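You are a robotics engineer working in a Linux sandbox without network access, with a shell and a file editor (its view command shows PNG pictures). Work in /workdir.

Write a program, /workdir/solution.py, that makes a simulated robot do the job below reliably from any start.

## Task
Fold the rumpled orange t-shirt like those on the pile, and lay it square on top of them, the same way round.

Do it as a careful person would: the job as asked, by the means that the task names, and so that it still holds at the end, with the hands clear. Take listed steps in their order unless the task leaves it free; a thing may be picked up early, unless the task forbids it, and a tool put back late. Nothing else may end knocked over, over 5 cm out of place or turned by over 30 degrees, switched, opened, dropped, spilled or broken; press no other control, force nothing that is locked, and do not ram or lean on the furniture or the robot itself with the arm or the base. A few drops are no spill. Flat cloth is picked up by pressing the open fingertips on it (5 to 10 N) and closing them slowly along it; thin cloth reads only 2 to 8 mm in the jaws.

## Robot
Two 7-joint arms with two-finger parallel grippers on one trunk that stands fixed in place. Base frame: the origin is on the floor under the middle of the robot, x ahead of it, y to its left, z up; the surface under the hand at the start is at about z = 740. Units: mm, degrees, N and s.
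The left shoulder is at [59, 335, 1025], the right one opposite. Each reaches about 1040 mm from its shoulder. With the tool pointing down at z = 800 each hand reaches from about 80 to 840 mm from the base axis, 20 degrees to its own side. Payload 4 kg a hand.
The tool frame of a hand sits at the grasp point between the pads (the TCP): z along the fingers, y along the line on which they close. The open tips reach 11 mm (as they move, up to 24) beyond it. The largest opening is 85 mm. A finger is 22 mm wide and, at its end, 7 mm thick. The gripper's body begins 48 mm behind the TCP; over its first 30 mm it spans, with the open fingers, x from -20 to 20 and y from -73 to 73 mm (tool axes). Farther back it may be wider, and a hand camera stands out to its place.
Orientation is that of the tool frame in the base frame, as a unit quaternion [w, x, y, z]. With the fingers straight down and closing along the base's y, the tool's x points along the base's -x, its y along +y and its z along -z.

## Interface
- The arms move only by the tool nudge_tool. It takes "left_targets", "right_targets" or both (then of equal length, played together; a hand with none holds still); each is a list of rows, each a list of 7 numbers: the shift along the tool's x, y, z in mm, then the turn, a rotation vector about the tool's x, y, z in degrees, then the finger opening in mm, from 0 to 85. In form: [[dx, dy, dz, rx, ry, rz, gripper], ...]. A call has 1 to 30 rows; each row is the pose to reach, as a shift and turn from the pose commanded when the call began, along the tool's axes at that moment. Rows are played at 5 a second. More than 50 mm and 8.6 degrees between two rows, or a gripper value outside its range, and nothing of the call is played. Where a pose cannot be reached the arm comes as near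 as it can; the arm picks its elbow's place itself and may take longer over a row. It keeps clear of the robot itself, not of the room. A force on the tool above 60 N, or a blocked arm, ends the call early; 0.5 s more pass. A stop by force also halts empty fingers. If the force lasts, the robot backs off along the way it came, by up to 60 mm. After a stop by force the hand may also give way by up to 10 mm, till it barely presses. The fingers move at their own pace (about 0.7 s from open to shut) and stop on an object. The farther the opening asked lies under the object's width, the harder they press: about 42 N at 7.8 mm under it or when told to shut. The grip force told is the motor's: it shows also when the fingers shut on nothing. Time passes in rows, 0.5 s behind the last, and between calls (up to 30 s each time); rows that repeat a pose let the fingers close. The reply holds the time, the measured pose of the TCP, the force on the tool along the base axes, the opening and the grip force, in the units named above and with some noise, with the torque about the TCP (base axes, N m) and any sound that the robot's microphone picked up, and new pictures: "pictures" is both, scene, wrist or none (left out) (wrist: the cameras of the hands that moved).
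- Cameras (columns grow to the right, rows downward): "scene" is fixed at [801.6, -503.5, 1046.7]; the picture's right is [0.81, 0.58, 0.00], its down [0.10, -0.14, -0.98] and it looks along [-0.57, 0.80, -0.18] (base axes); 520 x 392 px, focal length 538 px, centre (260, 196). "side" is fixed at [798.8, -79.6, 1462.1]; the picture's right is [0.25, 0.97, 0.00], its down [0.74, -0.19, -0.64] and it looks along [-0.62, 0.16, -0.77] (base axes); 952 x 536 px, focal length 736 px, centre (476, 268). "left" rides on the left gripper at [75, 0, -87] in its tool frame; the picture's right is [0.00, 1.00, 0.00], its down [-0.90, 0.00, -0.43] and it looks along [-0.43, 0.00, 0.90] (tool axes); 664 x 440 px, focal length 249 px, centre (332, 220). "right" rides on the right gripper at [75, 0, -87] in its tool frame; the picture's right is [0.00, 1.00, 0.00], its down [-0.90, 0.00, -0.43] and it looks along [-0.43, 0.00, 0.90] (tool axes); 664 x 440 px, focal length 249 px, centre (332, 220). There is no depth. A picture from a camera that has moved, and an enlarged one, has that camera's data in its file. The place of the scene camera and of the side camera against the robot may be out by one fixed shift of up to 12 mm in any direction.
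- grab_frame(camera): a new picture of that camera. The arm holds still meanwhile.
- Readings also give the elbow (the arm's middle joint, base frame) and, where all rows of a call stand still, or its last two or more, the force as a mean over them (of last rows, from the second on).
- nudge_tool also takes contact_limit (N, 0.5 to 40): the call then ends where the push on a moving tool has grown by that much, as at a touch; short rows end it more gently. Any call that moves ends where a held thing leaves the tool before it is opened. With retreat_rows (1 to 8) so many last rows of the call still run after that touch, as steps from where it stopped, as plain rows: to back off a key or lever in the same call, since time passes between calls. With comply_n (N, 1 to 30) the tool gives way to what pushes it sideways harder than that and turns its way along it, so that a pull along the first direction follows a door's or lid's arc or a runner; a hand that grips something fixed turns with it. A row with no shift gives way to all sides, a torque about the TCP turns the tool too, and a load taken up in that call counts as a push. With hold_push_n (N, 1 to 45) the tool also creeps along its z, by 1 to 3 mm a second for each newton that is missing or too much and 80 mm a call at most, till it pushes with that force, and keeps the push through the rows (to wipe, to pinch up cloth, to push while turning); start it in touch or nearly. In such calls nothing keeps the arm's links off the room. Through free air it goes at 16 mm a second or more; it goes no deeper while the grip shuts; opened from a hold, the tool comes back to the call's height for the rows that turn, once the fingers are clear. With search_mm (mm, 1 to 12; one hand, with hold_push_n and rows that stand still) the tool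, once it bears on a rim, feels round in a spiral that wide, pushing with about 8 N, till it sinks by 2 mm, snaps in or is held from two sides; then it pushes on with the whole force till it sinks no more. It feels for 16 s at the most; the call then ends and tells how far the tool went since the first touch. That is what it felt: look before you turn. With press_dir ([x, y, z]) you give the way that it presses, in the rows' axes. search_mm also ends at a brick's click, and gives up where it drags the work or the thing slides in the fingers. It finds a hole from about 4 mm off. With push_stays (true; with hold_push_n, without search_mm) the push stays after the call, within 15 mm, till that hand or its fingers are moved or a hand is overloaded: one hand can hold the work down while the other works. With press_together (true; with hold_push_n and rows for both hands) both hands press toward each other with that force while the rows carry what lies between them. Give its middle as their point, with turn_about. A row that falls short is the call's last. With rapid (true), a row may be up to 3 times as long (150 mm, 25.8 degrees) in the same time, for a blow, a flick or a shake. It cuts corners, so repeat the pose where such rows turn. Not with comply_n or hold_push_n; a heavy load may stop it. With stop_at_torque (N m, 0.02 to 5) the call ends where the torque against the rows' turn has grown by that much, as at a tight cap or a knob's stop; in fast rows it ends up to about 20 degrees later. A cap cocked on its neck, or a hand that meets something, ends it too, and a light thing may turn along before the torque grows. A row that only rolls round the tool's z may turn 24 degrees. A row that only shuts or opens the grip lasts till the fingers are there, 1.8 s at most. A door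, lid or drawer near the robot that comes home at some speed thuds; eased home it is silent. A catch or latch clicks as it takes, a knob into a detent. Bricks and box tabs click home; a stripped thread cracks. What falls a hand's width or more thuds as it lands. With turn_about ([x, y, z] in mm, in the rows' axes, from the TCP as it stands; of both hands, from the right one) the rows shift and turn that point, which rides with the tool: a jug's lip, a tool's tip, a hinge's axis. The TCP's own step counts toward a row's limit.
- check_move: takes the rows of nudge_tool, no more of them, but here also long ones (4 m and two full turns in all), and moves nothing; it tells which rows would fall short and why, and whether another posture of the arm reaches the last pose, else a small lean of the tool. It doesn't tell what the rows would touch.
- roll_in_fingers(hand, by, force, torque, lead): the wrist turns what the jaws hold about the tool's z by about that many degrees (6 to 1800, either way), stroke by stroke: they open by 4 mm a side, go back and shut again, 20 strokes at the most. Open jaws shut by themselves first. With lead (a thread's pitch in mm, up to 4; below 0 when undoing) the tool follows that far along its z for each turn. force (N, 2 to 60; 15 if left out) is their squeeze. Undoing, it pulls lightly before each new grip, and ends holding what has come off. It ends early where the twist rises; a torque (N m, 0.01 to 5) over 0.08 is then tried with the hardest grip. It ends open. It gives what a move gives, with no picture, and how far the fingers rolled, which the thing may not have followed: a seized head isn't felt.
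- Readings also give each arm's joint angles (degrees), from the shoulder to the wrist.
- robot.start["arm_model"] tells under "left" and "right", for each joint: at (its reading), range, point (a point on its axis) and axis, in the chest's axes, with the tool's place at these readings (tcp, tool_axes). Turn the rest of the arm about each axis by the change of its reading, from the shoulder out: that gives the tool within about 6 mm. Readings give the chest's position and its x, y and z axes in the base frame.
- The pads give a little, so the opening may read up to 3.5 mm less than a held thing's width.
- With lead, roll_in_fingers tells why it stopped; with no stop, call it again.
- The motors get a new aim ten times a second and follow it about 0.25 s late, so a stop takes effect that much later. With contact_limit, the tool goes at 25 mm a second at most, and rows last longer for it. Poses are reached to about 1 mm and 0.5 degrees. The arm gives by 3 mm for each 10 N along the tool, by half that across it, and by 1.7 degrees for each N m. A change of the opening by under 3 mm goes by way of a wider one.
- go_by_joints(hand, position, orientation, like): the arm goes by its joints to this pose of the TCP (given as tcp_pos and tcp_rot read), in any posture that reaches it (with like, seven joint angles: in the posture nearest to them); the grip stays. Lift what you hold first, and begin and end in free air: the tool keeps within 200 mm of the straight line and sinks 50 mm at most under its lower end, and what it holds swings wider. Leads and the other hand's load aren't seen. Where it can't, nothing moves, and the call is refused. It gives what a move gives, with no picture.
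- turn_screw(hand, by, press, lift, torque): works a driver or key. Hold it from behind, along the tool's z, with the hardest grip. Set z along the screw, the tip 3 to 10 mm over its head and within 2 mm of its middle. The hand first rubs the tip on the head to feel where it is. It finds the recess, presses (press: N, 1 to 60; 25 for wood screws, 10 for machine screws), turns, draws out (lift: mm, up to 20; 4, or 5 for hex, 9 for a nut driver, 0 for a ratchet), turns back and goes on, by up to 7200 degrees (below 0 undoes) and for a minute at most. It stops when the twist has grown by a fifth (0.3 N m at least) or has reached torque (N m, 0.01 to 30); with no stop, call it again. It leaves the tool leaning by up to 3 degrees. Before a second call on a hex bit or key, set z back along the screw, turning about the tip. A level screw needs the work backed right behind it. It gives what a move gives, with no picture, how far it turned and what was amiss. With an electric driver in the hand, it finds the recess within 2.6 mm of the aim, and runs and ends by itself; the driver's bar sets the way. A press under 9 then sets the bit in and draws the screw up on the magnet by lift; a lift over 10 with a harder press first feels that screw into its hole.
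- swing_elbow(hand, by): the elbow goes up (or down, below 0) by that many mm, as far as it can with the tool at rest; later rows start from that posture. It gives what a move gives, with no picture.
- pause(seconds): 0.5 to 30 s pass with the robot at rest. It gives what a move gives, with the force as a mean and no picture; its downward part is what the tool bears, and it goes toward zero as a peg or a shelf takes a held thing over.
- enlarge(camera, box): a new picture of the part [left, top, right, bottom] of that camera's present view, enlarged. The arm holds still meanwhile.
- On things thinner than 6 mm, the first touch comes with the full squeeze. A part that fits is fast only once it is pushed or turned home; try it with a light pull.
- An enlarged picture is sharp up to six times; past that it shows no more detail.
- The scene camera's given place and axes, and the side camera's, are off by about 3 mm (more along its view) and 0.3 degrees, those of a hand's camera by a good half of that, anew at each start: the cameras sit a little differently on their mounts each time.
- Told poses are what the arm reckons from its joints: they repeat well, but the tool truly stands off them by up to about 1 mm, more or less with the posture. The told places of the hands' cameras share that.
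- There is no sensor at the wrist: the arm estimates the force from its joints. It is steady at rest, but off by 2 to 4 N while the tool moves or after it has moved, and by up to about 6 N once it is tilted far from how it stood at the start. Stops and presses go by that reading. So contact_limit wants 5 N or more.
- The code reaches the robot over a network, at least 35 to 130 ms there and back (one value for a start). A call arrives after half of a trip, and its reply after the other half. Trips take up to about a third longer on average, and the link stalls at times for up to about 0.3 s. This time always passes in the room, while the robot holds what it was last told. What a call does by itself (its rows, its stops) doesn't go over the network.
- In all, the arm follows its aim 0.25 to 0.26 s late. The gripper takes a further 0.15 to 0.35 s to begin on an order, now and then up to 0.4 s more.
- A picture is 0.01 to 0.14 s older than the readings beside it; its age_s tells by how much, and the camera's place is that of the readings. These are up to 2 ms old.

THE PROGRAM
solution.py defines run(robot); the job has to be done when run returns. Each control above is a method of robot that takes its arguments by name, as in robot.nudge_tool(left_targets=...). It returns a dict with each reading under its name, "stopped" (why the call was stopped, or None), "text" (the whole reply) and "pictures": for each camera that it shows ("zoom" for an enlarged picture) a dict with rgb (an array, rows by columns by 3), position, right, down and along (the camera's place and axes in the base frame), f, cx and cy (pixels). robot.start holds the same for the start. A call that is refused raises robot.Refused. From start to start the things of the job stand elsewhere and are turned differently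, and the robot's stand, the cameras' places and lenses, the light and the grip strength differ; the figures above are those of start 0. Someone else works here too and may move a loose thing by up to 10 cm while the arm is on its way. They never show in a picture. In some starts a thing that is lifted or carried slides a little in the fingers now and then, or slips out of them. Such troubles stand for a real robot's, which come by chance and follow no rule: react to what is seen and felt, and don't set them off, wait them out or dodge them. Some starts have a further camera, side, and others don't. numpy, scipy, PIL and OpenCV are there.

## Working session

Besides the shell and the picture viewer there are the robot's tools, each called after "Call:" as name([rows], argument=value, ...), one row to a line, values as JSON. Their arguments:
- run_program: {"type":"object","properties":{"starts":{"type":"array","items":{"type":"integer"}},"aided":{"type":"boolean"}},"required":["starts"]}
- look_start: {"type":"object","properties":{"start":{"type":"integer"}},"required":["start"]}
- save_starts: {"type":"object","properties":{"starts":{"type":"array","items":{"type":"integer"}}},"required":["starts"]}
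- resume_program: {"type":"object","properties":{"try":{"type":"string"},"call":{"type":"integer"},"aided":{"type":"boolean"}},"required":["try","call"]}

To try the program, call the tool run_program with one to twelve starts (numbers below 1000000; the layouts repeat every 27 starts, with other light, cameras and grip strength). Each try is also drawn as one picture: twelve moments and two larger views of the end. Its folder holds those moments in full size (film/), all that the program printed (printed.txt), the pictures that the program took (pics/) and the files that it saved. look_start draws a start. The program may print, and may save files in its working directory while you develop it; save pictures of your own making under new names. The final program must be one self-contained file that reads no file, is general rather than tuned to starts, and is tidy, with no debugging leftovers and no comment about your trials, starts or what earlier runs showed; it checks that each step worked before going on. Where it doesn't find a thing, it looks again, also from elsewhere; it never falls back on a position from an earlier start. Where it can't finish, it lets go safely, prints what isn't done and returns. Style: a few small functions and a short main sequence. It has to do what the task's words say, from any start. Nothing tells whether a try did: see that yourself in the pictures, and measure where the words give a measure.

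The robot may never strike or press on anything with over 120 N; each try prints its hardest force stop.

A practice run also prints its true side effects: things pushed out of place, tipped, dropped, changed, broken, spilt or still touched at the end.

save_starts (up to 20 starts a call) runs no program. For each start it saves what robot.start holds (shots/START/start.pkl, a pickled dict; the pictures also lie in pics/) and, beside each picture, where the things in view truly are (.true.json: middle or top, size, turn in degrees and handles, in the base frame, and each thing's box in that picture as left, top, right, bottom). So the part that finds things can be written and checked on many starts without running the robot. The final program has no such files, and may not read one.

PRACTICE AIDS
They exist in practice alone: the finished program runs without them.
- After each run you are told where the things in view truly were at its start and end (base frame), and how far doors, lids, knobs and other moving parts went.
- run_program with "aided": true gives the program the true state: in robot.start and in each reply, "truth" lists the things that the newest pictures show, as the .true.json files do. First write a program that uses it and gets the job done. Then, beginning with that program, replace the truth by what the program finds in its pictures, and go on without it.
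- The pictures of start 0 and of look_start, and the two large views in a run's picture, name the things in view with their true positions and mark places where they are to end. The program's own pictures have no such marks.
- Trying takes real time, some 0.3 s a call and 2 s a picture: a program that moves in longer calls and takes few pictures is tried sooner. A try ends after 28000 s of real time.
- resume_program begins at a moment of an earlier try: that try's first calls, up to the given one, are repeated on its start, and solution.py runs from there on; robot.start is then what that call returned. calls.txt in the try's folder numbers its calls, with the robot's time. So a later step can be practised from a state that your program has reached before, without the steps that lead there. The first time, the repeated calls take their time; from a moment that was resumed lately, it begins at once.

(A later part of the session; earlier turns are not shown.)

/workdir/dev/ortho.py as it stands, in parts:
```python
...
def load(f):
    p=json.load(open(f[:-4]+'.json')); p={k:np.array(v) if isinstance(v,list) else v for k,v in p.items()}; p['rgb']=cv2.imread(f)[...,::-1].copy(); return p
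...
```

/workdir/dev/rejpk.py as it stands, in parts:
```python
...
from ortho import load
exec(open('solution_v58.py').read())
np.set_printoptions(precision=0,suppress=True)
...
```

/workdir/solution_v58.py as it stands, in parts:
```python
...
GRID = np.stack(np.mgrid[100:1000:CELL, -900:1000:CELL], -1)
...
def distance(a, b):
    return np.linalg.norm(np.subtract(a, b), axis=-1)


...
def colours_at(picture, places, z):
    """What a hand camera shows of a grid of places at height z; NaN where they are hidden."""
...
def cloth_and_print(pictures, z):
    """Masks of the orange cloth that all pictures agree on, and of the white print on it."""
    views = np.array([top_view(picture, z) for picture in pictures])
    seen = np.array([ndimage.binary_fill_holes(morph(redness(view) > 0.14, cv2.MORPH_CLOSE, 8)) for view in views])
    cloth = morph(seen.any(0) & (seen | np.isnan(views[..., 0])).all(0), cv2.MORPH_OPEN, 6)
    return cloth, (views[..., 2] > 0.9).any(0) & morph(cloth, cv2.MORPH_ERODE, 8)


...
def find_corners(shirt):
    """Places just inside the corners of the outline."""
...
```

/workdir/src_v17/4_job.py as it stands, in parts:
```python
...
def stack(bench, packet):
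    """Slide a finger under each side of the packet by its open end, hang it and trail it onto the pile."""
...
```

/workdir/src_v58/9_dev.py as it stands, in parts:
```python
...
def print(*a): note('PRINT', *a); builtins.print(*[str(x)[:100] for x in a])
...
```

Call:
run_program(starts=[231,232,233,5003,17041,30218,64577,120909,333335,480126,702254,911873])

```text
start 231: the program ran to its end; ended at 333 s after 139 calls; force stops 0; side effects: none; picture: runs/060_start231/film.png
truly, at the start (base frame, mm): orange t-shirt middle [607.0, -165.0, 764.0], its own corners (two of the hem, then the upper outer ends) [[548.0, -201.0, 741.0], [570.0, -189.0, 742.0], [655.0, -196.0, 741.0], [497.0, -92.0, 741.0]], the middle of its top edge [631.0, -102.0, 742.0], 20% lying open; folded orange t-shirt middle [559.0, 105.0, 771.0], turned -63.0 degrees; folded orange t-shirt middle [566.0, 113.0, 750.0], turned -66.0 degrees; green plug middle [621.0, -641.0, 746.0], turned -90.0 degrees
truly, at the end (base frame, mm): orange t-shirt middle [544.0, 110.0, 794.0], its own corners (two of the hem, then the upper outer ends) [[634.0, 182.0, 792.0], [683.0, 114.0, 794.0], [510.0, 107.0, 795.0], [524.0, 118.0, 787.0]], the middle of its top edge [646.0, 140.0, 794.0], 26% lying open; folded orange t-shirt middle [559.0, 105.0, 771.0], turned -63.0 degrees; folded orange t-shirt middle [566.0, 113.0, 750.0], turned -66.0 degrees
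truly, parts that move: brown mailer right inner wall turns from 90 (shut) to 0 (open) degrees: 0 at the start, 0 to 0 on the way, 0 at the end; brown mailer right wall top turns from 90 (shut) to 0 (open) degrees: 0 at the start, 0 to 0 on the way, 0 at the end; brown mailer right outer wall turns from 90 (shut) to 0 (open) degrees: -0 at the start, -0 to -0 on the way, -0 at the end; brown mailer right back ear turns from 90 (shut) to 0 (open) degrees: 0 at the start, 0 to 0 on the way, 0 at the end; brown mailer right lid wing turns from 90 (shut) to 0 (open) degrees: 0 at the start, 0 to 0 on the way, 0 at the end; brown mailer right front ear turns from 90 (shut) to 0 (open) degrees: -0 at the start, -0 to -0 on the way, -0 at the end; brown mailer back wall turns from 90 (shut) to 0 (open) degrees: -0 at the start, -0 to -0 on the way, -0 at the end; brown mailer front wall turns from 90 (shut) to 0 (open) degrees: 0 at the start, 0 to 0 on the way, 0 at the end

start 232: the program ran to its end; ended at 316 s after 138 calls; force stops 0; side effects: none; picture: runs/060_start232/film.png
truly, at the start (base frame, mm): orange t-shirt middle [544.0, 53.0, 764.0], its own corners (two of the hem, then the upper outer ends) [[478.0, 33.0, 741.0], [503.0, 40.0, 742.0], [583.0, 12.0, 741.0], [456.0, 151.0, 741.0]], the middle of its top edge [584.0, 108.0, 742.0], 21% lying open; folded orange t-shirt middle [478.0, 334.0, 771.0], turned -115.0 degrees; folded orange t-shirt middle [488.0, 339.0, 750.0], turned -118.0 degrees
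truly, at the end (base frame, mm): orange t-shirt middle [468.0, 340.0, 793.0], its own corners (two of the hem, then the upper outer ends) [[586.0, 296.0, 797.0], [557.0, 234.0, 793.0], [446.0, 352.0, 786.0], [448.0, 377.0, 787.0]], the middle of its top edge [564.0, 301.0, 797.0], 28% lying open
truly, parts that move: brown mailer right inner wall turns from 90 (shut) to 0 (open) degrees: 0 at the start, 0 to 0 on the way, 0 at the end; brown mailer right wall top turns from 90 (shut) to 0 (open) degrees: 0 at the start, 0 to 0 on the way, 0 at the end; brown mailer right outer wall turns from 90 (shut) to 0 (open) degrees: -0 at the start, -0 to -0 on the way, -0 at the end; brown mailer right back ear turns from 90 (shut) to 0 (open) degrees: 0 at the start, 0 to 0 on the way, 0 at the end; brown mailer right lid wing turns from 90 (shut) to 0 (open) degrees: 0 at the start, 0 to 0 on the way, 0 at the end; brown mailer right front ear turns from 90 (shut) to 0 (open) degrees: -0 at the start, -0 to -0 on the way, -0 at the end; brown mailer lid turns from 90 (shut) to 0 (open) degrees: -0 at the start, -0 to -0 on the way, -0 at the end; brown mailer tuck flap turns from 90 (shut) to 0 (open) degrees: -0 at the start, -0 to -0 on the way, -0 at the end

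start 233: the program ran to its end; ended at 331 s after 138 calls; force stops 0; side effects: none; picture: runs/060_start233/film.png
truly, at the start (base frame, mm): orange t-shirt middle [576.0, -16.0, 764.0], its own corners (two of the hem, then the upper outer ends) [[518.0, -53.0, 741.0], [540.0, -40.0, 742.0], [625.0, -44.0, 741.0], [463.0, 54.0, 741.0]], the middle of its top edge [598.0, 48.0, 742.0], 20% lying open; folded orange t-shirt middle [557.0, 295.0, 771.0], turned -86.0 degrees; folded orange t-shirt middle [568.0, 302.0, 750.0], turned -89.0 degrees; green plug middle [571.0, -491.0, 746.0], turned -90.0 degrees
truly, at the end (base frame, mm): orange t-shirt middle [531.0, 300.0, 793.0], its own corners (two of the hem, then the upper outer ends) [[662.0, 324.0, 802.0], [676.0, 255.0, 799.0], [510.0, 344.0, 805.0], [497.0, 290.0, 786.0]], the middle of its top edge [628.0, 309.0, 790.0], 28% lying open; folded orange t-shirt middle [557.0, 295.0, 771.0], turned -86.0 degrees; folded orange t-shirt middle [568.0, 302.0, 750.0], turned -89.0 degrees
truly, parts that move: brown mailer right inner wall turns from 90 (shut) to 0 (open) degrees: 0 at the start, 0 to 0 on the way, 0 at the end; brown mailer right wall top turns from 90 (shut) to 0 (open) degrees: 0 at the start, 0 to 0 on the way, 0 at the end; brown mailer right back ear turns from 90 (shut) to 0 (open) degrees: 0 at the start, 0 to 0 on the way, 0 at the end; brown mailer right outer wall turns from 90 (shut) to 0 (open) degrees: -0 at the start, -0 to -0 on the way, -0 at the end; brown mailer right lid wing turns from 90 (shut) to 0 (open) degrees: 0 at the start, 0 to 0 on the way, 0 at the end; brown mailer right front ear turns from 90 (shut) to 0 (open) degrees: -0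 at the start, -0 to -0 on the way, -0 at the end; brown mailer lid turns from 90 (shut) to 0 (open) degrees: -0 at the start, -0 to -0 on the way, -0 at the end; brown mailer back wall turns from 90 (shut) to 0 (open) degrees: -0 at the start, -0 to -0 on the way, -0 at the end

start 5003: the program ran to its end; ended at 702 s after 315 calls; force stops 0; side effects: none; picture: runs/060_start5003/film.png
truly, at the start (base frame, mm): orange t-shirt middle [551.0, -149.0, 764.0], its own corners (two of the hem, then the upper outer ends) [[490.0, -181.0, 741.0], [513.0, -170.0, 742.0], [597.0, -182.0, 741.0], [445.0, -70.0, 741.0]], the middle of its top edge [579.0, -87.0, 742.0], 21% lying open; green plug middle [571.0, -591.0, 746.0], turned -90.0 degrees; folded orange t-shirt middle [529.0, 209.0, 771.0], turned -64.0 degrees; folded orange t-shirt middle [536.0, 217.0, 750.0], turned -67.0 degrees
truly, at the end (base frame, mm): orange t-shirt middle [521.0, 207.0, 793.0], its own corners (two of the hem, then the upper outer ends) [[624.0, 301.0, 792.0], [646.0, 216.0, 791.0], [502.0, 230.0, 800.0], [543.0, 171.0, 792.0]], the middle of its top edge [615.0, 255.0, 788.0], 28% lying open; folded orange t-shirt middle [529.0, 209.0, 771.0], turned -64.0 degrees; folded orange t-shirt middle [536.0, 217.0, 750.0], turned -67.0 degrees
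truly, parts that move: brown mailer right inner wall turns from 90 (shut) to 0 (open) degrees: 0 at the start, 0 to 0 on the way, 0 at the end; brown mailer right wall top turns from 90 (shut) to 0 (open) degrees: 0 at the start, 0 to 0 on the way, 0 at the end; brown mailer right outer wall turns from 90 (shut) to 0 (open) degrees: -0 at the start, -0 to -0 on the way, -0 at the end; brown mailer right back ear turns from 90 (shut) to 0 (open) degrees: 0 at the start, 0 to 0 on the way, 0 at the end; brown mailer right lid wing turns from 90 (shut) to 0 (open) degrees: 0 at the start, 0 to 0 on the way, 0 at the end; brown mailer right front ear turns from 90 (shut) to 0 (open) degrees: -0 at the start, -0 to -0 on the way, -0 at the end; brown mailer back wall turns from 90 (shut) to 0 (open) degrees: -0 at the start, -0 to -0 on the way, -0 at the end; brown mailer lid turns from 90 (shut) to 0 (open) degrees: -0 at the start, -0 to -0 on the way, -0 at the end
Setback: the sides are not folded straight
While spreading the shirt: the fingers shut on nothing
While spreading the shirt: the fingers shut on nothing
While spreading the shirt: the fingers shut on nothing
While spreading the shirt: the fingers shut on nothing
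While spreading the shirt: a move was stopped: stopped in row 4 (right hand): the held thing left the tool; the commanded pose is now the measured one

start 17041: the program ran to its end; ended at 313 s after 138 calls; force stops 0; side effects: none; picture: runs/060_start17041/film.png
truly, at the start (base frame, mm): orange t-shirt middle [557.0, -25.0, 764.0], its own corners (two of the hem, then the upper outer ends) [[489.0, -37.0, 741.0], [514.0, -33.0, 742.0], [591.0, -71.0, 741.0], [481.0, 83.0, 741.0]], the middle of its top edge [603.0, 25.0, 742.0], 21% lying open; folded orange t-shirt middle [576.0, 413.0, 771.0], turned -105.0 degrees; green plug middle [621.0, -441.0, 746.0], turned -90.0 degrees; folded orange t-shirt middle [586.0, 413.0, 750.0], turned -108.0 degrees
truly, at the end (base frame, mm): orange t-shirt middle [562.0, 417.0, 793.0], its own corners (two of the hem, then the upper outer ends) [[701.0, 414.0, 799.0], [668.0, 332.0, 795.0], [535.0, 391.0, 786.0], [528.0, 422.0, 789.0]], the middle of its top edge [662.0, 391.0, 788.0], 28% lying open; folded orange t-shirt middle [576.0, 413.0, 771.0], turned -105.0 degrees; folded orange t-shirt middle [586.0, 413.0, 750.0], turned -108.0 degrees
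truly, parts that move: brown mailer right inner wall turns from 90 (shut) to 0 (open) degrees: 0 at the start, 0 to 0 on the way, 0 at the end; brown mailer right wall top turns from 90 (shut) to 0 (open) degrees: 0 at the start, 0 to 0 on the way, 0 at the end; brown mailer right outer wall turns from 90 (shut) to 0 (open) degrees: -0 at the start, -0 to -0 on the way, -0 at the end; brown mailer right back ear turns from 90 (shut) to 0 (open) degrees: 0 at the start, 0 to 0 on the way, 0 at the end; brown mailer right lid wing turns from 90 (shut) to 0 (open) degrees: 0 at the start, 0 to 0 on the way, 0 at the end; brown mailer right front ear turns from 90 (shut) to 0 (open) degrees: -0 at the start, -0 to -0 on the way, -0 at the end; brown mailer back wall turns from 90 (shut) to 0 (open) degrees: -0 at the start, -0 to -0 on the way, -0 at the end; brown mailer lid turns from 90 (shut) to 0 (open) degrees: -0 at the start, -0 to -0 on the way, -0 at the end

start 30218: the program ran to its end; ended at 312 s after 138 calls; force stops 0; side effects: none; picture: runs/060_start30218/film.png
truly, at the start (base frame, mm): orange t-shirt middle [446.0, 75.0, 764.0], its own corners (two of the hem, then the upper outer ends) [[380.0, 54.0, 741.0], [405.0, 61.0, 742.0], [485.0, 36.0, 741.0], [354.0, 171.0, 741.0]], the middle of its top edge [483.0, 132.0, 742.0], 21% lying open; folded orange t-shirt middle [377.0, 320.0, 771.0], turned -90.0 degrees; folded orange t-shirt middle [386.0, 324.0, 750.0], turned -92.0 degrees; green plug middle [471.0, -441.0, 746.0], turned -90.0 degrees
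truly, at the end (base frame, mm): orange t-shirt middle [369.0, 324.0, 792.0], its own corners (two of the hem, then the upper outer ends) [[481.0, 347.0, 795.0], [487.0, 262.0, 797.0], [357.0, 296.0, 789.0], [348.0, 359.0, 799.0]], the middle of its top edge [483.0, 331.0, 790.0], 29% lying open; folded orange t-shirt middle [377.0, 320.0, 771.0], turned -90.0 degrees; folded orange t-shirt middle [386.0, 324.0, 750.0], turned -92.0 degrees
truly, parts that move: brown mailer right inner wall turns from 90 (shut) to 0 (open) degrees: 0 at the start, 0 to 0 on the way, 0 at the end; brown mailer right wall top turns from 90 (shut) to 0 (open) degrees: 0 at the start, 0 to 0 on the way, 0 at the end; brown mailer right outer wall turns from 90 (shut) to 0 (open) degrees: -0 at the start, -0 to -0 on the way, -0 at the end; brown mailer right back ear turns from 90 (shut) to 0 (open) degrees: 0 at the start, 0 to 0 on the way, 0 at the end; brown mailer right front ear turns from 90 (shut) to 0 (open) degrees: -0 at the start, -0 to -0 on the way, -0 at the end; brown mailer right lid wing turns from 90 (shut) to 0 (open) degrees: 0 at the start, 0 to 0 on the way, 0 at the end; brown mailer back wall turns from 90 (shut) to 0 (open) degrees: -0 at the start, -0 to -0 on the way, -0 at the end; brown mailer lid turns from 90 (shut) to 0 (open) degrees: -0 at the start, -0 to -0 on the way, -0 at the end

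start 64577: the program ran to its end; ended at 314 s after 138 calls; force stops 0; side effects: none; picture: runs/060_start64577/film.png
truly, at the start (base frame, mm): orange t-shirt middle [492.0, -78.0, 764.0], its own corners (two of the hem, then the upper outer ends) [[426.0, -96.0, 741.0], [451.0, -90.0, 742.0], [530.0, -120.0, 741.0], [407.0, 23.0, 741.0]], the middle of its top edge [533.0, -24.0, 742.0], 21% lying open; folded orange t-shirt middle [488.0, 352.0, 771.0], turned -83.0 degrees; folded orange t-shirt middle [500.0, 362.0, 750.0], turned -85.0 degrees; green plug middle [471.0, -491.0, 746.0], turned -90.0 degrees
truly, at the end (base frame, mm): orange t-shirt middle [469.0, 354.0, 794.0], its own corners (two of the hem, then the upper outer ends) [[600.0, 387.0, 794.0], [603.0, 316.0, 793.0], [436.0, 333.0, 786.0], [416.0, 376.0, 786.0]], the middle of its top edge [570.0, 380.0, 801.0], 28% lying open
truly, parts that move: brown mailer right inner wall turns from 90 (shut) to 0 (open) degrees: 0 at the start, 0 to 0 on the way, 0 at the end; brown mailer right wall top turns from 90 (shut) to 0 (open) degrees: 0 at the start, 0 to 0 on the way, 0 at the end; brown mailer right back ear turns from 90 (shut) to 0 (open) degrees: 0 at the start, 0 to 0 on the way, 0 at the end; brown mailer right lid wing turns from 90 (shut) to 0 (open) degrees: 0 at the start, 0 to 0 on the way, 0 at the end; brown mailer right outer wall turns from 90 (shut) to 0 (open) degrees: -0 at the start, -0 to -0 on the way, -0 at the end; brown mailer right front ear turns from 90 (shut) to 0 (open) degrees: -0 at the start, -0 to -0 on the way, -0 at the end; brown mailer lid turns from 90 (shut) to 0 (open) degrees: -0 at the start, -0 to -0 on the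 way, -0 at the end; brown mailer tuck flap turns from 90 (shut) to 0 (open) degrees: -0 at the start, -0 to -0 on the way, -0 at the end

start 120909: the program ran to its end; ended at 362 s after 163 calls; force stops 0; side effects: none; picture: runs/060_start120909/film.png
truly, at the start (base frame, mm): orange t-shirt middle [444.0, 299.0, 764.0], its own corners (two of the hem, then the upper outer ends) [[379.0, 273.0, 741.0], [404.0, 282.0, 742.0], [486.0, 261.0, 741.0], [346.0, 388.0, 741.0]], the middle of its top edge [478.0, 357.0, 742.0], 20% lying open; folded orange t-shirt middle [541.0, 629.0, 771.0], turned -103.0 degrees; folded orange t-shirt middle [550.0, 626.0, 750.0], turned -106.0 degrees; green plug middle [521.0, -141.0, 746.0], turned -90.0 degrees
truly, at the end (base frame, mm): orange t-shirt middle [534.0, 635.0, 794.0], its own corners (two of the hem, then the upper outer ends) [[665.0, 651.0, 788.0], [627.0, 580.0, 791.0], [519.0, 633.0, 787.0], [486.0, 640.0, 793.0]], the middle of its top edge [645.0, 622.0, 788.0], 26% lying open; folded orange t-shirt middle [541.0, 629.0, 771.0], turned -103.0 degrees; folded orange t-shirt middle [550.0, 626.0, 750.0], turned -106.0 degrees
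truly, parts that move: brown mailer right inner wall turns from 90 (shut) to 0 (open) degrees: 0 at the start, 0 to 0 on the way, 0 at the end; brown mailer right wall top turns from 90 (shut) to 0 (open) degrees: 0 at the start, 0 to 0 on the way, 0 at the end; brown mailer right back ear turns from 90 (shut) to 0 (open) degrees: 0 at the start, 0 to 0 on the way, 0 at the end; brown mailer right lid wing turns from 90 (shut) to 0 (open) degrees: 0 at the start, 0 to 0 on the way, 0 at the end; brown mailer right outer wall turns from 90 (shut) to 0 (open) degrees: -0 at the start, -0 to -0 on the way, -0 at the end; brown mailer right front ear turns from 90 (shut) to 0 (open) degrees: -0 at the start, -0 to -0 on the way, -0 at the end; brown mailer lid turns from 90 (shut) to 0 (open) degrees: -0 at the start, -0 to -0 on the way, -0 at the end; brown mailer tuck flap turns from 90 (shut) to 0 (open) degrees: -0 at the start, -0 to -0 on the way, -0 at the end
Trying again: a side did not stay folded

start 333335: the program ran to its end; ended at 317 s after 138 calls; force stops 0; side effects: none; picture: runs/060_start333335/film.png
truly, at the start (base frame, mm): orange t-shirt middle [492.0, -78.0, 764.0], its own corners (two of the hem, then the upper outer ends) [[425.0, -96.0, 741.0], [451.0, -90.0, 742.0], [530.0, -120.0, 741.0], [407.0, 23.0, 741.0]], the middle of its top edge [533.0, -24.0, 742.0], 21% lying open; folded orange t-shirt middle [488.0, 351.0, 771.0], turned -83.0 degrees; folded orange t-shirt middle [500.0, 362.0, 750.0], turned -85.0 degrees; green plug middle [471.0, -491.0, 746.0], turned -90.0 degrees
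truly, at the end (base frame, mm): orange t-shirt middle [477.0, 355.0, 793.0], its own corners (two of the hem, then the upper outer ends) [[603.0, 420.0, 791.0], [602.0, 308.0, 802.0], [448.0, 342.0, 786.0], [438.0, 379.0, 786.0]], the middle of its top edge [578.0, 359.0, 788.0], 28% lying open; folded orange t-shirt middle [488.0, 351.0, 771.0], turned -83.0 degrees; folded orange t-shirt middle [500.0, 362.0, 750.0], turned -85.0 degrees
truly, parts that move: brown mailer right inner wall turns from 90 (shut) to 0 (open) degrees: 0 at the start, 0 to 0 on the way, 0 at the end; brown mailer right wall top turns from 90 (shut) to 0 (open) degrees: 0 at the start, 0 to 0 on the way, 0 at the end; brown mailer right back ear turns from 90 (shut) to 0 (open) degrees: 0 at the start, 0 to 0 on the way, 0 at the end; brown mailer right lid wing turns from 90 (shut) to 0 (open) degrees: 0 at the start, 0 to 0 on the way, 0 at the end; brown mailer right outer wall turns from 90 (shut) to 0 (open) degrees: -0 at the start, -0 to -0 on the way, -0 at the end; brown mailer right front ear turns from 90 (shut) to 0 (open) degrees: -0 at the start, -0 to -0 on the way, -0 at the end; brown mailer lid turns from 90 (shut) to 0 (open) degrees: -0 at the start, -0 to -0 on the way, -0 at the end; brown mailer tuck flap turns from 90 (shut) to 0 (open) degrees: -0 at the start, -0 to -0 on the way, -0 at the end

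start 480126: the program ran to its end; ended at 319 s after 138 calls; force stops 0; side effects: none; picture: runs/060_start480126/film.png
truly, at the start (base frame, mm): orange t-shirt middle [581.0, -13.0, 764.0], its own corners (two of the hem, then the upper outer ends) [[513.0, -25.0, 741.0], [539.0, -22.0, 742.0], [615.0, -58.0, 741.0], [504.0, 94.0, 741.0]], the middle of its top edge [626.0, 37.0, 742.0], 21% lying open; folded orange t-shirt middle [567.0, 310.0, 771.0], turned -117.0 degrees; folded orange t-shirt middle [577.0, 314.0, 750.0], turned -119.0 degrees; green plug middle [621.0, -441.0, 746.0], turned -90.0 degrees
truly, at the end (base frame, mm): orange t-shirt middle [555.0, 319.0, 792.0], its own corners (two of the hem, then the upper outer ends) [[700.0, 292.0, 805.0], [645.0, 218.0, 797.0], [536.0, 348.0, 798.0], [522.0, 336.0, 793.0]], the middle of its top edge [647.0, 281.0, 789.0], 31% lying open; folded orange t-shirt middle [567.0, 310.0, 771.0], turned -117.0 degrees; folded orange t-shirt middle [577.0, 314.0, 750.0], turned -119.0 degrees
truly, parts that move: brown mailer right inner wall turns from 90 (shut) to 0 (open) degrees: 0 at the start, 0 to 0 on the way, 0 at the end; brown mailer right wall top turns from 90 (shut) to 0 (open) degrees: 0 at the start, 0 to 0 on the way, 0 at the end; brown mailer right outer wall turns from 90 (shut) to 0 (open) degrees: -0 at the start, -0 to -0 on the way, -0 at the end; brown mailer right back ear turns from 90 (shut) to 0 (open) degrees: 0 at the start, 0 to 0 on the way, 0 at the end; brown mailer right lid wing turns from 90 (shut) to 0 (open) degrees: 0 at the start, 0 to 0 on the way, 0 at the end; brown mailer right front ear turns from 90 (shut) to 0 (open)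 degrees: -0 at the start, -0 to -0 on the way, -0 at the end

start 702254: the program ran to its end; ended at 357 s after 159 calls; force stops 0; side effects: none; picture: runs/060_start702254/film.png
truly, at the start (base frame, mm): orange t-shirt middle [362.0, 130.0, 764.0], its own corners (two of the hem, then the upper outer ends) [[295.0, 148.0, 741.0], [320.0, 140.0, 742.0], [374.0, 75.0, 741.0], [338.0, 260.0, 741.0]], the middle of its top edge [424.0, 157.0, 742.0], 21% lying open; folded orange t-shirt middle [388.0, 510.0, 771.0], turned -85.0 degrees; folded orange t-shirt middle [400.0, 518.0, 750.0], turned -88.0 degrees; sensor carton middle [490.0, 728.0, 750.0], turned -76.0 degrees; brown mailer right inner wall middle [350.0, 751.0, 741.0], turned to 0.0 degrees (shut 90.0, open 0.0)
truly, at the end (base frame, mm): orange t-shirt middle [375.0, 510.0, 793.0], its own corners (two of the hem, then the upper outer ends) [[493.0, 570.0, 791.0], [487.0, 490.0, 789.0], [343.0, 505.0, 786.0], [344.0, 557.0, 787.0]], the middle of its top edge [483.0, 519.0, 787.0], 29% lying open; folded orange t-shirt middle [388.0, 510.0, 771.0], turned -85.0 degrees; folded orange t-shirt middle [400.0, 518.0, 750.0], turned -88.0 degrees
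truly, parts that move: brown mailer right inner wall turns from 90 (shut) to 0 (open) degrees: 0 at the start, 0 to 0 on the way, 0 at the end; brown mailer right wall top turns from 90 (shut) to 0 (open) degrees: 0 at the start, 0 to 0 on the way, 0 at the end; brown mailer right outer wall turns from 90 (shut) to 0 (open) degrees: -0 at the start, -0 to -0 on the way, -0 at the end; brown mailer right back ear turns from 90 (shut) to 0 (open) degrees: 0 at the start, 0 to 0 on the way, 0 at the end; brown mailer right front ear turns from 90 (shut) to 0 (open) degrees: -0 at the start, -0 to -0 on the way, -0 at the end; brown mailer right lid wing turns from 90 (shut) to 0 (open) degrees: 0 at the start, 0 to 0 on the way, 0 at the end; brown mailer back wall turns from 90 (shut) to 0 (open) degrees: -0 at the start, -0 to -0 on the way, -0 at the end; brown mailer front wall turns from 90 (shut) to 0 (open) degrees: 0 at the start, 0 to 0 on the way, 0 at the end
Trying again: a move was stopped: stopped in row 4 (left hand): the held thing left the tool; the commanded pose is now the measured one

start 911873: the program ran to its end; ended at 333 s after 149 calls; force stops 0; side effects: none; picture: runs/060_start911873/film.png
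truly, at the start (base frame, mm): orange t-shirt middle [551.0, 86.0, 764.0], its own corners (two of the hem, then the upper outer ends) [[487.0, 58.0, 741.0], [511.0, 68.0, 742.0], [594.0, 50.0, 741.0], [451.0, 173.0, 741.0]], the middle of its top edge [583.0, 145.0, 742.0], 21% lying open; folded orange t-shirt middle [503.0, 453.0, 771.0], turned -112.0 degrees; folded orange t-shirt middle [513.0, 456.0, 750.0], turned -114.0 degrees; green plug middle [571.0, -341.0, 746.0], turned -90.0 degrees
truly, at the end (base frame, mm): orange t-shirt middle [493.0, 464.0, 793.0], its own corners (two of the hem, then the upper outer ends) [[622.0, 448.0, 795.0], [588.0, 381.0, 794.0], [468.0, 492.0, 794.0], [476.0, 435.0, 791.0]], the middle of its top edge [586.0, 430.0, 787.0], 28% lying open; folded orange t-shirt middle [503.0, 453.0, 771.0], turned -112.0 degrees; folded orange t-shirt middle [513.0, 456.0, 750.0], turned -114.0 degrees
truly, parts that move: brown mailer right inner wall turns from 90 (shut) to 0 (open) degrees: 0 at the start, 0 to 0 on the way, 0 at the end; brown mailer right wall top turns from 90 (shut) to 0 (open) degrees: 0 at the start, 0 to 0 on the way, 0 at the end; brown mailer right outer wall turns from 90 (shut) to 0 (open) degrees: -0 at the start, -0 to -0 on the way, -0 at the end; brown mailer right back ear turns from 90 (shut) to 0 (open) degrees: 0 at the start, 0 to 0 on the way, 0 at the end; brown mailer right front ear turns from 90 (shut) to 0 (open) degrees: -0 at the start, -0 to -0 on the way, -0 at the end; brown mailer right lid wing turns from 90 (shut) to 0 (open) degrees: 0 at the start, 0 to 0 on the way, 0 at the end; brown mailer back wall turns from 90 (shut) to 0 (open) degrees: -0 at the start, -0 to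 -0 on the way, -0 at the end; brown mailer front wall turns from 90 (shut) to 0 (open) degrees: 0 at the start, 0 to 0 on the way, 0 at the end
```

```bash
cd /workdir && python3 dev/judge.py 060
```

```text
231 packet [237. 210.] pile [228. 205.] overhang [ 3. 14.] turn -2.9 full 0.88 jut 5 shift [ 1. -0.] 
232 packet [240. 212.] pile [231. 206.] overhang [5. 9.] turn -0.0 full 0.90 jut 5 shift [4. 2.] 
233 packet [245. 207.] pile [229. 204.] overhang [13. 10.] turn -1.0 full 0.93 jut 3 shift [-4.  3.] 
5003 packet [236. 210.] pile [230. 206.] overhang [6. 3.] turn 0.2 full 0.93 jut 4 shift [6. 0.] Setback: the sides are not folded straight | While spreading the shirt: the fingers shut on nothing | While spreading the shirt: the fingers shut on nothing | While spreading the shirt: the fingers shut on nothing | While spreading the shirt: the fingers shut on nothing | While spreading the shirt: a move was stopped: stopped in row 4 (right hand): the held thing left the tool; the commanded pose 
17041 packet [240. 208.] pile [229. 205.] overhang [8. 6.] turn 1.3 full 0.92 jut 4 shift [-3.  2.] 
30218 packet [235. 214.] pile [229. 202.] overhang [3. 6.] turn -0.5 full 0.95 jut 2 shift [ 2. -4.] 
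64577 packet [244. 206.] pile [230. 205.] overhang [8. 5.] turn 0.1 full 0.91 jut 4 shift [-1.  2.] 
120909 packet [230. 207.] pile [228. 204.] overhang [1. 4.] turn 2.4 full 0.90 jut 7 shift [ 1. -0.] Trying again: a side did not stay folded
333335 packet [242. 208.] pile [229. 205.] overhang [6. 5.] turn -1.3 full 0.94 jut 3 shift [3. 1.] 
480126 packet [245. 216.] pile [228. 203.] overhang [10. 15.] turn -1.2 full 0.91 jut 4 shift [4. 0.] 
702254 packet [243. 217.] pile [229. 205.] overhang [8. 6.] turn 2.3 full 0.94 jut 2 shift [-0. -0.] Trying again: a move was stopped: stopped in row 4 (left hand): the held thing left the tool; the commanded pose is now the measured one
911873 packet [242. 207.] pile [230. 205.] overhang [5. 6.] turn 1.2 full 0.92 jut 3 shift [ 1. 10.] 
```

View /workdir/v/a.png

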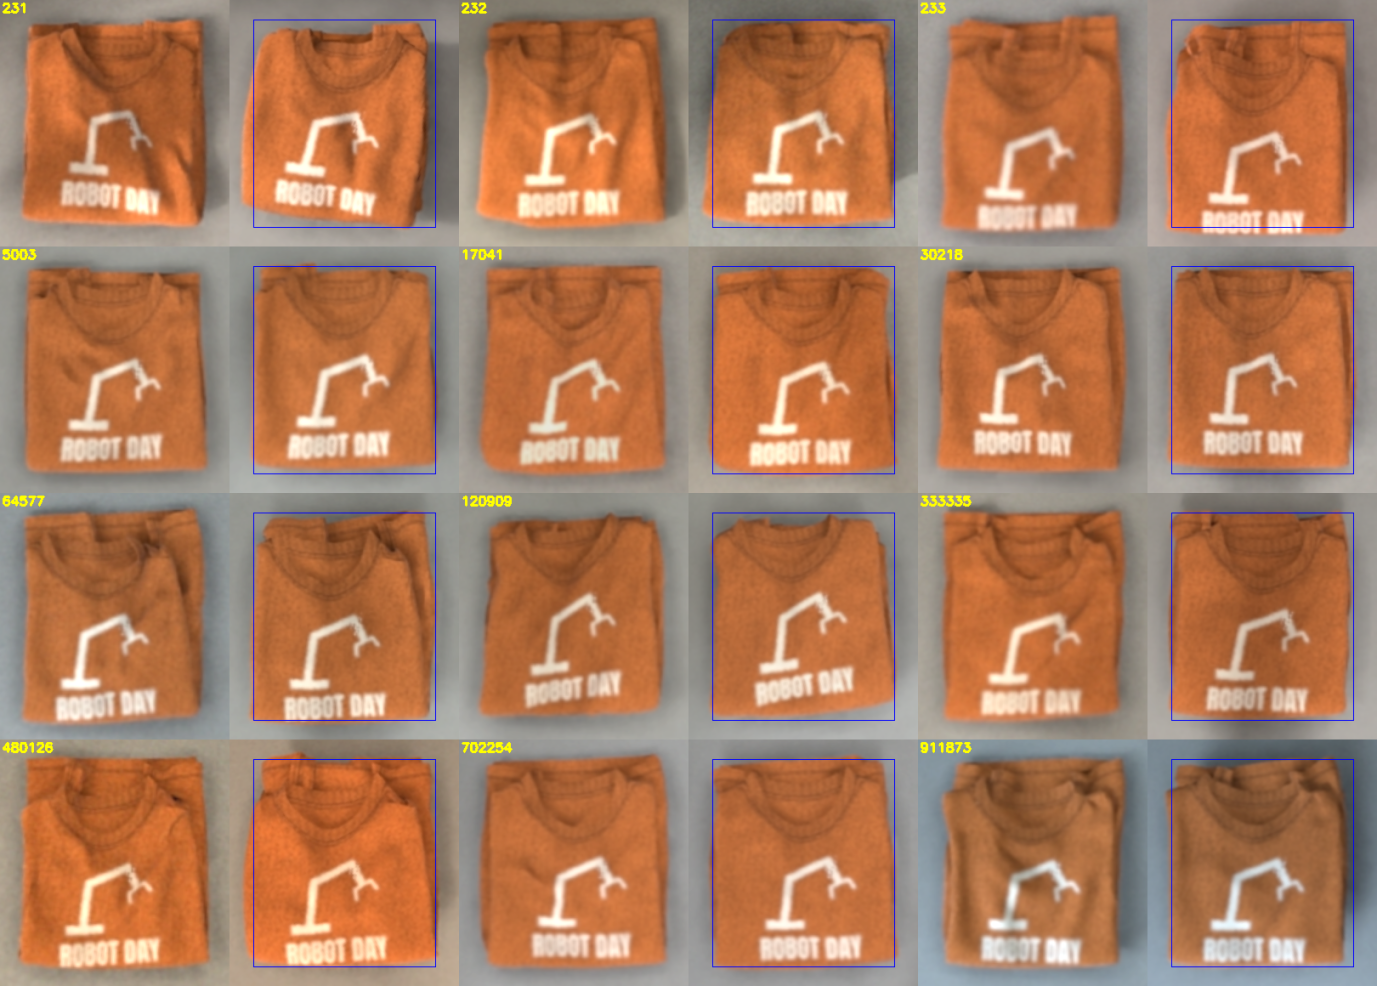

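View /workdir/v/b.png

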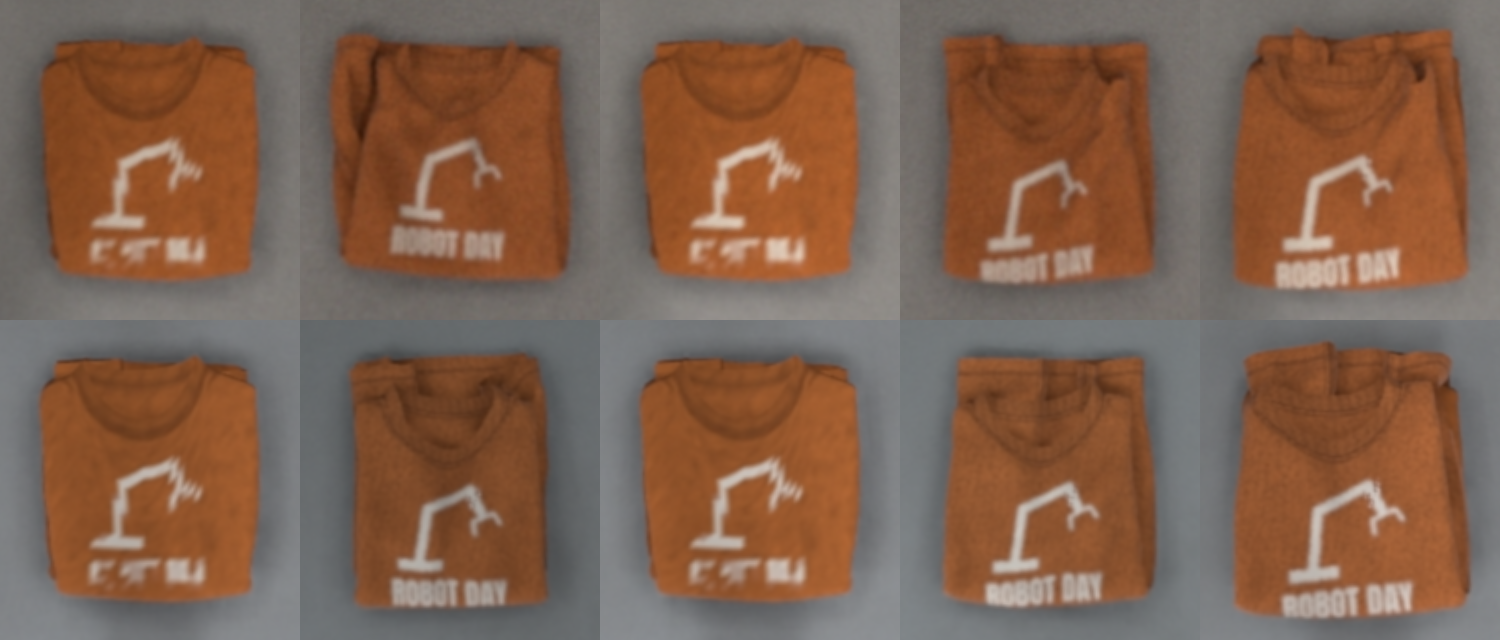

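View /workdir/runs/060_start5003/film.png

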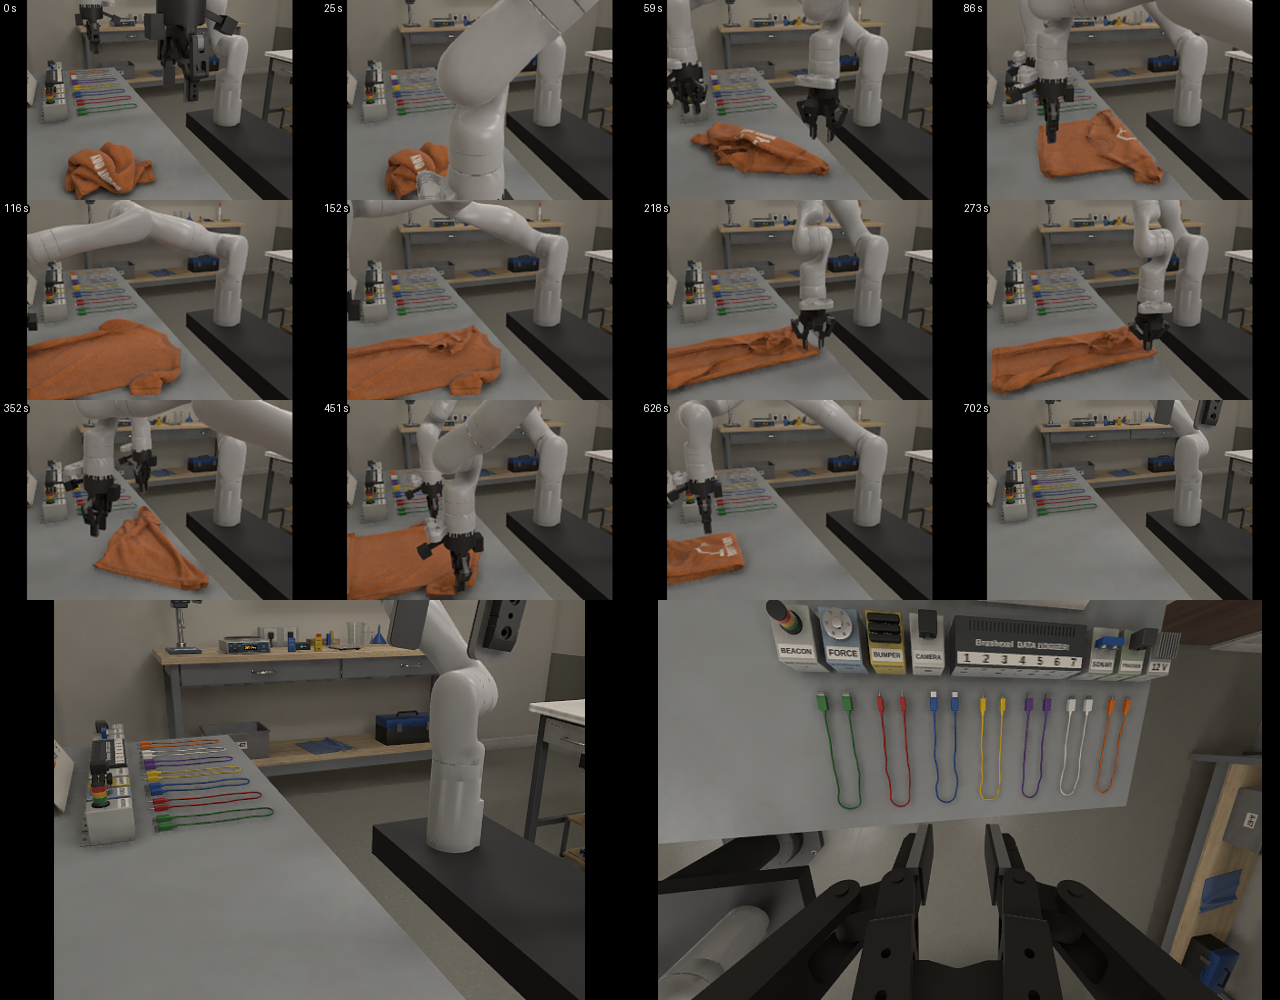

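```bash
cd /workdir && ls runs/060_start5003 runs/060_start5003/pics | grep -v json | tr '\n' ' '; echo; sed -n 95,190p runs/060_start5003/calls.txt | cut -c1-170
```

```text
runs/060_start5003: calls.txt film film.png pics printed.txt solution.py  runs/060_start5003/pics: 000_left.png 000_right.png 000_scene.png 000_side.png 006_left.png 007_right.png 016_left.png 017_right.png 019_left.png 020_right.png 033_left.png 034_right.png 048_left.png 049_right.png 062_left.png 064_right.png 073_left.png 074_right.png 087_left.png 088_right.png 098_left.png 099_right.png 113_left.png 114_right.png 123_left.png 124_right.png 127_left.png 128_right.png 137_left.png 138_right.png 148_left.png 149_right.png 158_left.png 159_right.png 168_left.png 169_right.png 179_left.png 180_right.png 190_left.png 191_right.png 202_left.png 203_right.png 215_left.png 216_right.png 227_left.png 228_right.png 239_left.png 240_right.png 251_left.png 252_right.png 263_left.png 264_right.png 273_left.png 274_right.png 285_left.png 286_right.png 294_left.png 295_right.png 307_left.png 308_right.png 317_left.png 318_right.png 335_left.png 337_right.png 363_left.png 
95 211.3 s nudge_tool
96 211.4 s grab_frame
97 211.4 s grab_frame
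98 213.4 s nudge_tool
99 214.4 s nudge_tool
100 214.4 s grab_frame
101 214.5 s grab_frame
102 217.0 s nudge_tool
103 218.2 s nudge_tool
104 221.3 s nudge_tool
105 223.1 s nudge_tool
106 224.0 s nudge_tool
107 225.3 s nudge_tool
108 228.3 s nudge_tool
109 228.3 s grab_frame
110 228.4 s grab_frame
111 231.7 s nudge_tool
112 232.8 s nudge_tool
113 239.6 s nudge_tool
114 241.1 s nudge_tool
115 242.1 s nudge_tool
116 244.0 s nudge_tool
117 247.0 s nudge_tool
118 247.1 s grab_frame
119 247.2 s grab_frame
120 250.4 s nudge_tool
121 251.7 s nudge_tool
122 255.5 s nudge_tool
123 257.2 s nudge_tool
124 258.2 s nudge_tool
125 260.1 s nudge_tool
126 263.1 s nudge_tool
127 263.2 s grab_frame
128 263.3 s grab_frame
129 267.6 s nudge_tool
130 268.7 s nudge_tool
131 273.1 s nudge_tool
132 274.6 s nudge_tool
133 275.6 s nudge_tool
134 277.6 s nudge_tool
135 280.7 s nudge_tool
136 280.7 s grab_frame
137 280.8 s grab_frame
138 284.7 s nudge_tool
139 285.9 s nudge_tool
140 293.4 s nudge_tool
141 294.7 s nudge_tool
142 296.0 s nudge_tool
143 297.0 s nudge_tool
144 297.9 s nudge_tool
145 300.3 s nudge_tool
146 300.3 s grab_frame
147 300.4 s grab_frame
148 303.2 s nudge_tool
149 304.3 s nudge_tool
150 307.1 s nudge_tool
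151 314.4 s nudge_tool
152 317.8 s nudge_tool
153 319.9 s nudge_tool
154 321.0 s nudge_tool
155 324.2 s nudge_tool
156 324.3 s grab_frame
157 324.4 s grab_frame
158 327.7 s nudge_tool
159 329.6 s nudge_tool
160 332.9 s nudge_tool
161 336.4 s nudge_tool
162 339.1 s nudge_tool
163 344.5 s nudge_tool
164 346.4 s nudge_tool
165 347.5 s nudge_tool
166 349.8 s nudge_tool
167 349.9 s grab_frame
168 349.9 s grab_frame
169 352.4 s nudge_tool
170 353.6 s nudge_tool
171 357.0 s nudge_tool
172 360.8 s nudge_tool
173 363.1 s nudge_tool
174 368.5 s nudge_tool
175 369.7 s nudge_tool
176 370.6 s nudge_tool
177 372.8 s nudge_tool
178 372.9 s grab_frame
179 372.9 s grab_frame
180 376.2 s nudge_tool
181 377.5 s nudge_tool
182 388.6 s nudge_tool
183 392.9 s nudge_tool
184 395.3 s nudge_tool
185 401.5 s nudge_tool
186 402.9 s nudge_tool
187 403.9 s nudge_tool
188 406.8 s nudge_tool
189 406.9 s grab_frame
190 406.9 s grab_frame
```

```bash
cd /workdir && cat > dev/miss.py <<'E'
import sys,glob; sys.path.insert(0,'dev')
from ortho import load
exec(open('solution_v58.py').read())
np.set_printoptions(precision=0,suppress=True)
R='runs/060_start5003/pics/'
ims=[]
for a,b in ((62,64),(113,114),(123,124),(127,128),(137,138),(148,149),(158,159),(168,169),(179,180),(190,191)):
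    P=[load(R+f'{a:03d}_left.png'),load(R+f'{b:03d}_right.png')]
    cloth,pr=cloth_and_print(P,746)
    cloth&=GRID[...,1]<60
    l,_=ndimage.label(cloth); sh=l==1+np.argmax(np.bincount(l.ravel())[1:])
    m=GRID[sh].mean(0); c=find_corners(sh); pl=c[np.argmax(distance(c,m))]
    o=np.array([600,-260.])
    G=np.stack(np.mgrid[330:-330:-1.5,270:-270:-1.5],-1)+o
    im=np.ascontiguousarray(np.nan_to_num(colours_at(P[1],G,746)).clip(0,255).astype('u1')[...,::-1]); im=cv2.convertScaleAbs(im,alpha=1.4)
    px=lambda p:(int((270-(p[1]-o[1]))/1.5),int((330-(p[0]-o[0]))/1.5))
    for q in c: cv2.circle(im,px(q),2,(255,0,0),-1)
    cv2.circle(im,px(pl),6,(0,255,0),1); cv2.putText(im,str(a),(2,14),0,.5,(0,255,255),2)
    ims.append(im); print(a,pl,m)
cv2.imwrite('v/b.png',np.vstack([np.hstack(ims[:5]),np.hstack(ims[5:])]))
E
python3 dev/miss.py
```

```text
62 [ 779. -396.] [ 554. -246.]
113 [ 334. -194.] [ 572. -247.]
123 [ 334. -193.] [ 568. -250.]
127 [ 334. -193.] [ 568. -250.]
137 [ 326. -190.] [ 560. -247.]
148 [ 312. -186.] [ 546. -243.]
158 [ 292. -180.] [ 526. -238.]
168 [ 286. -161.] [ 515. -234.]
179 [ 287. -308.] [ 510. -231.]
190 [ 406. -133.] [ 586. -290.]
```

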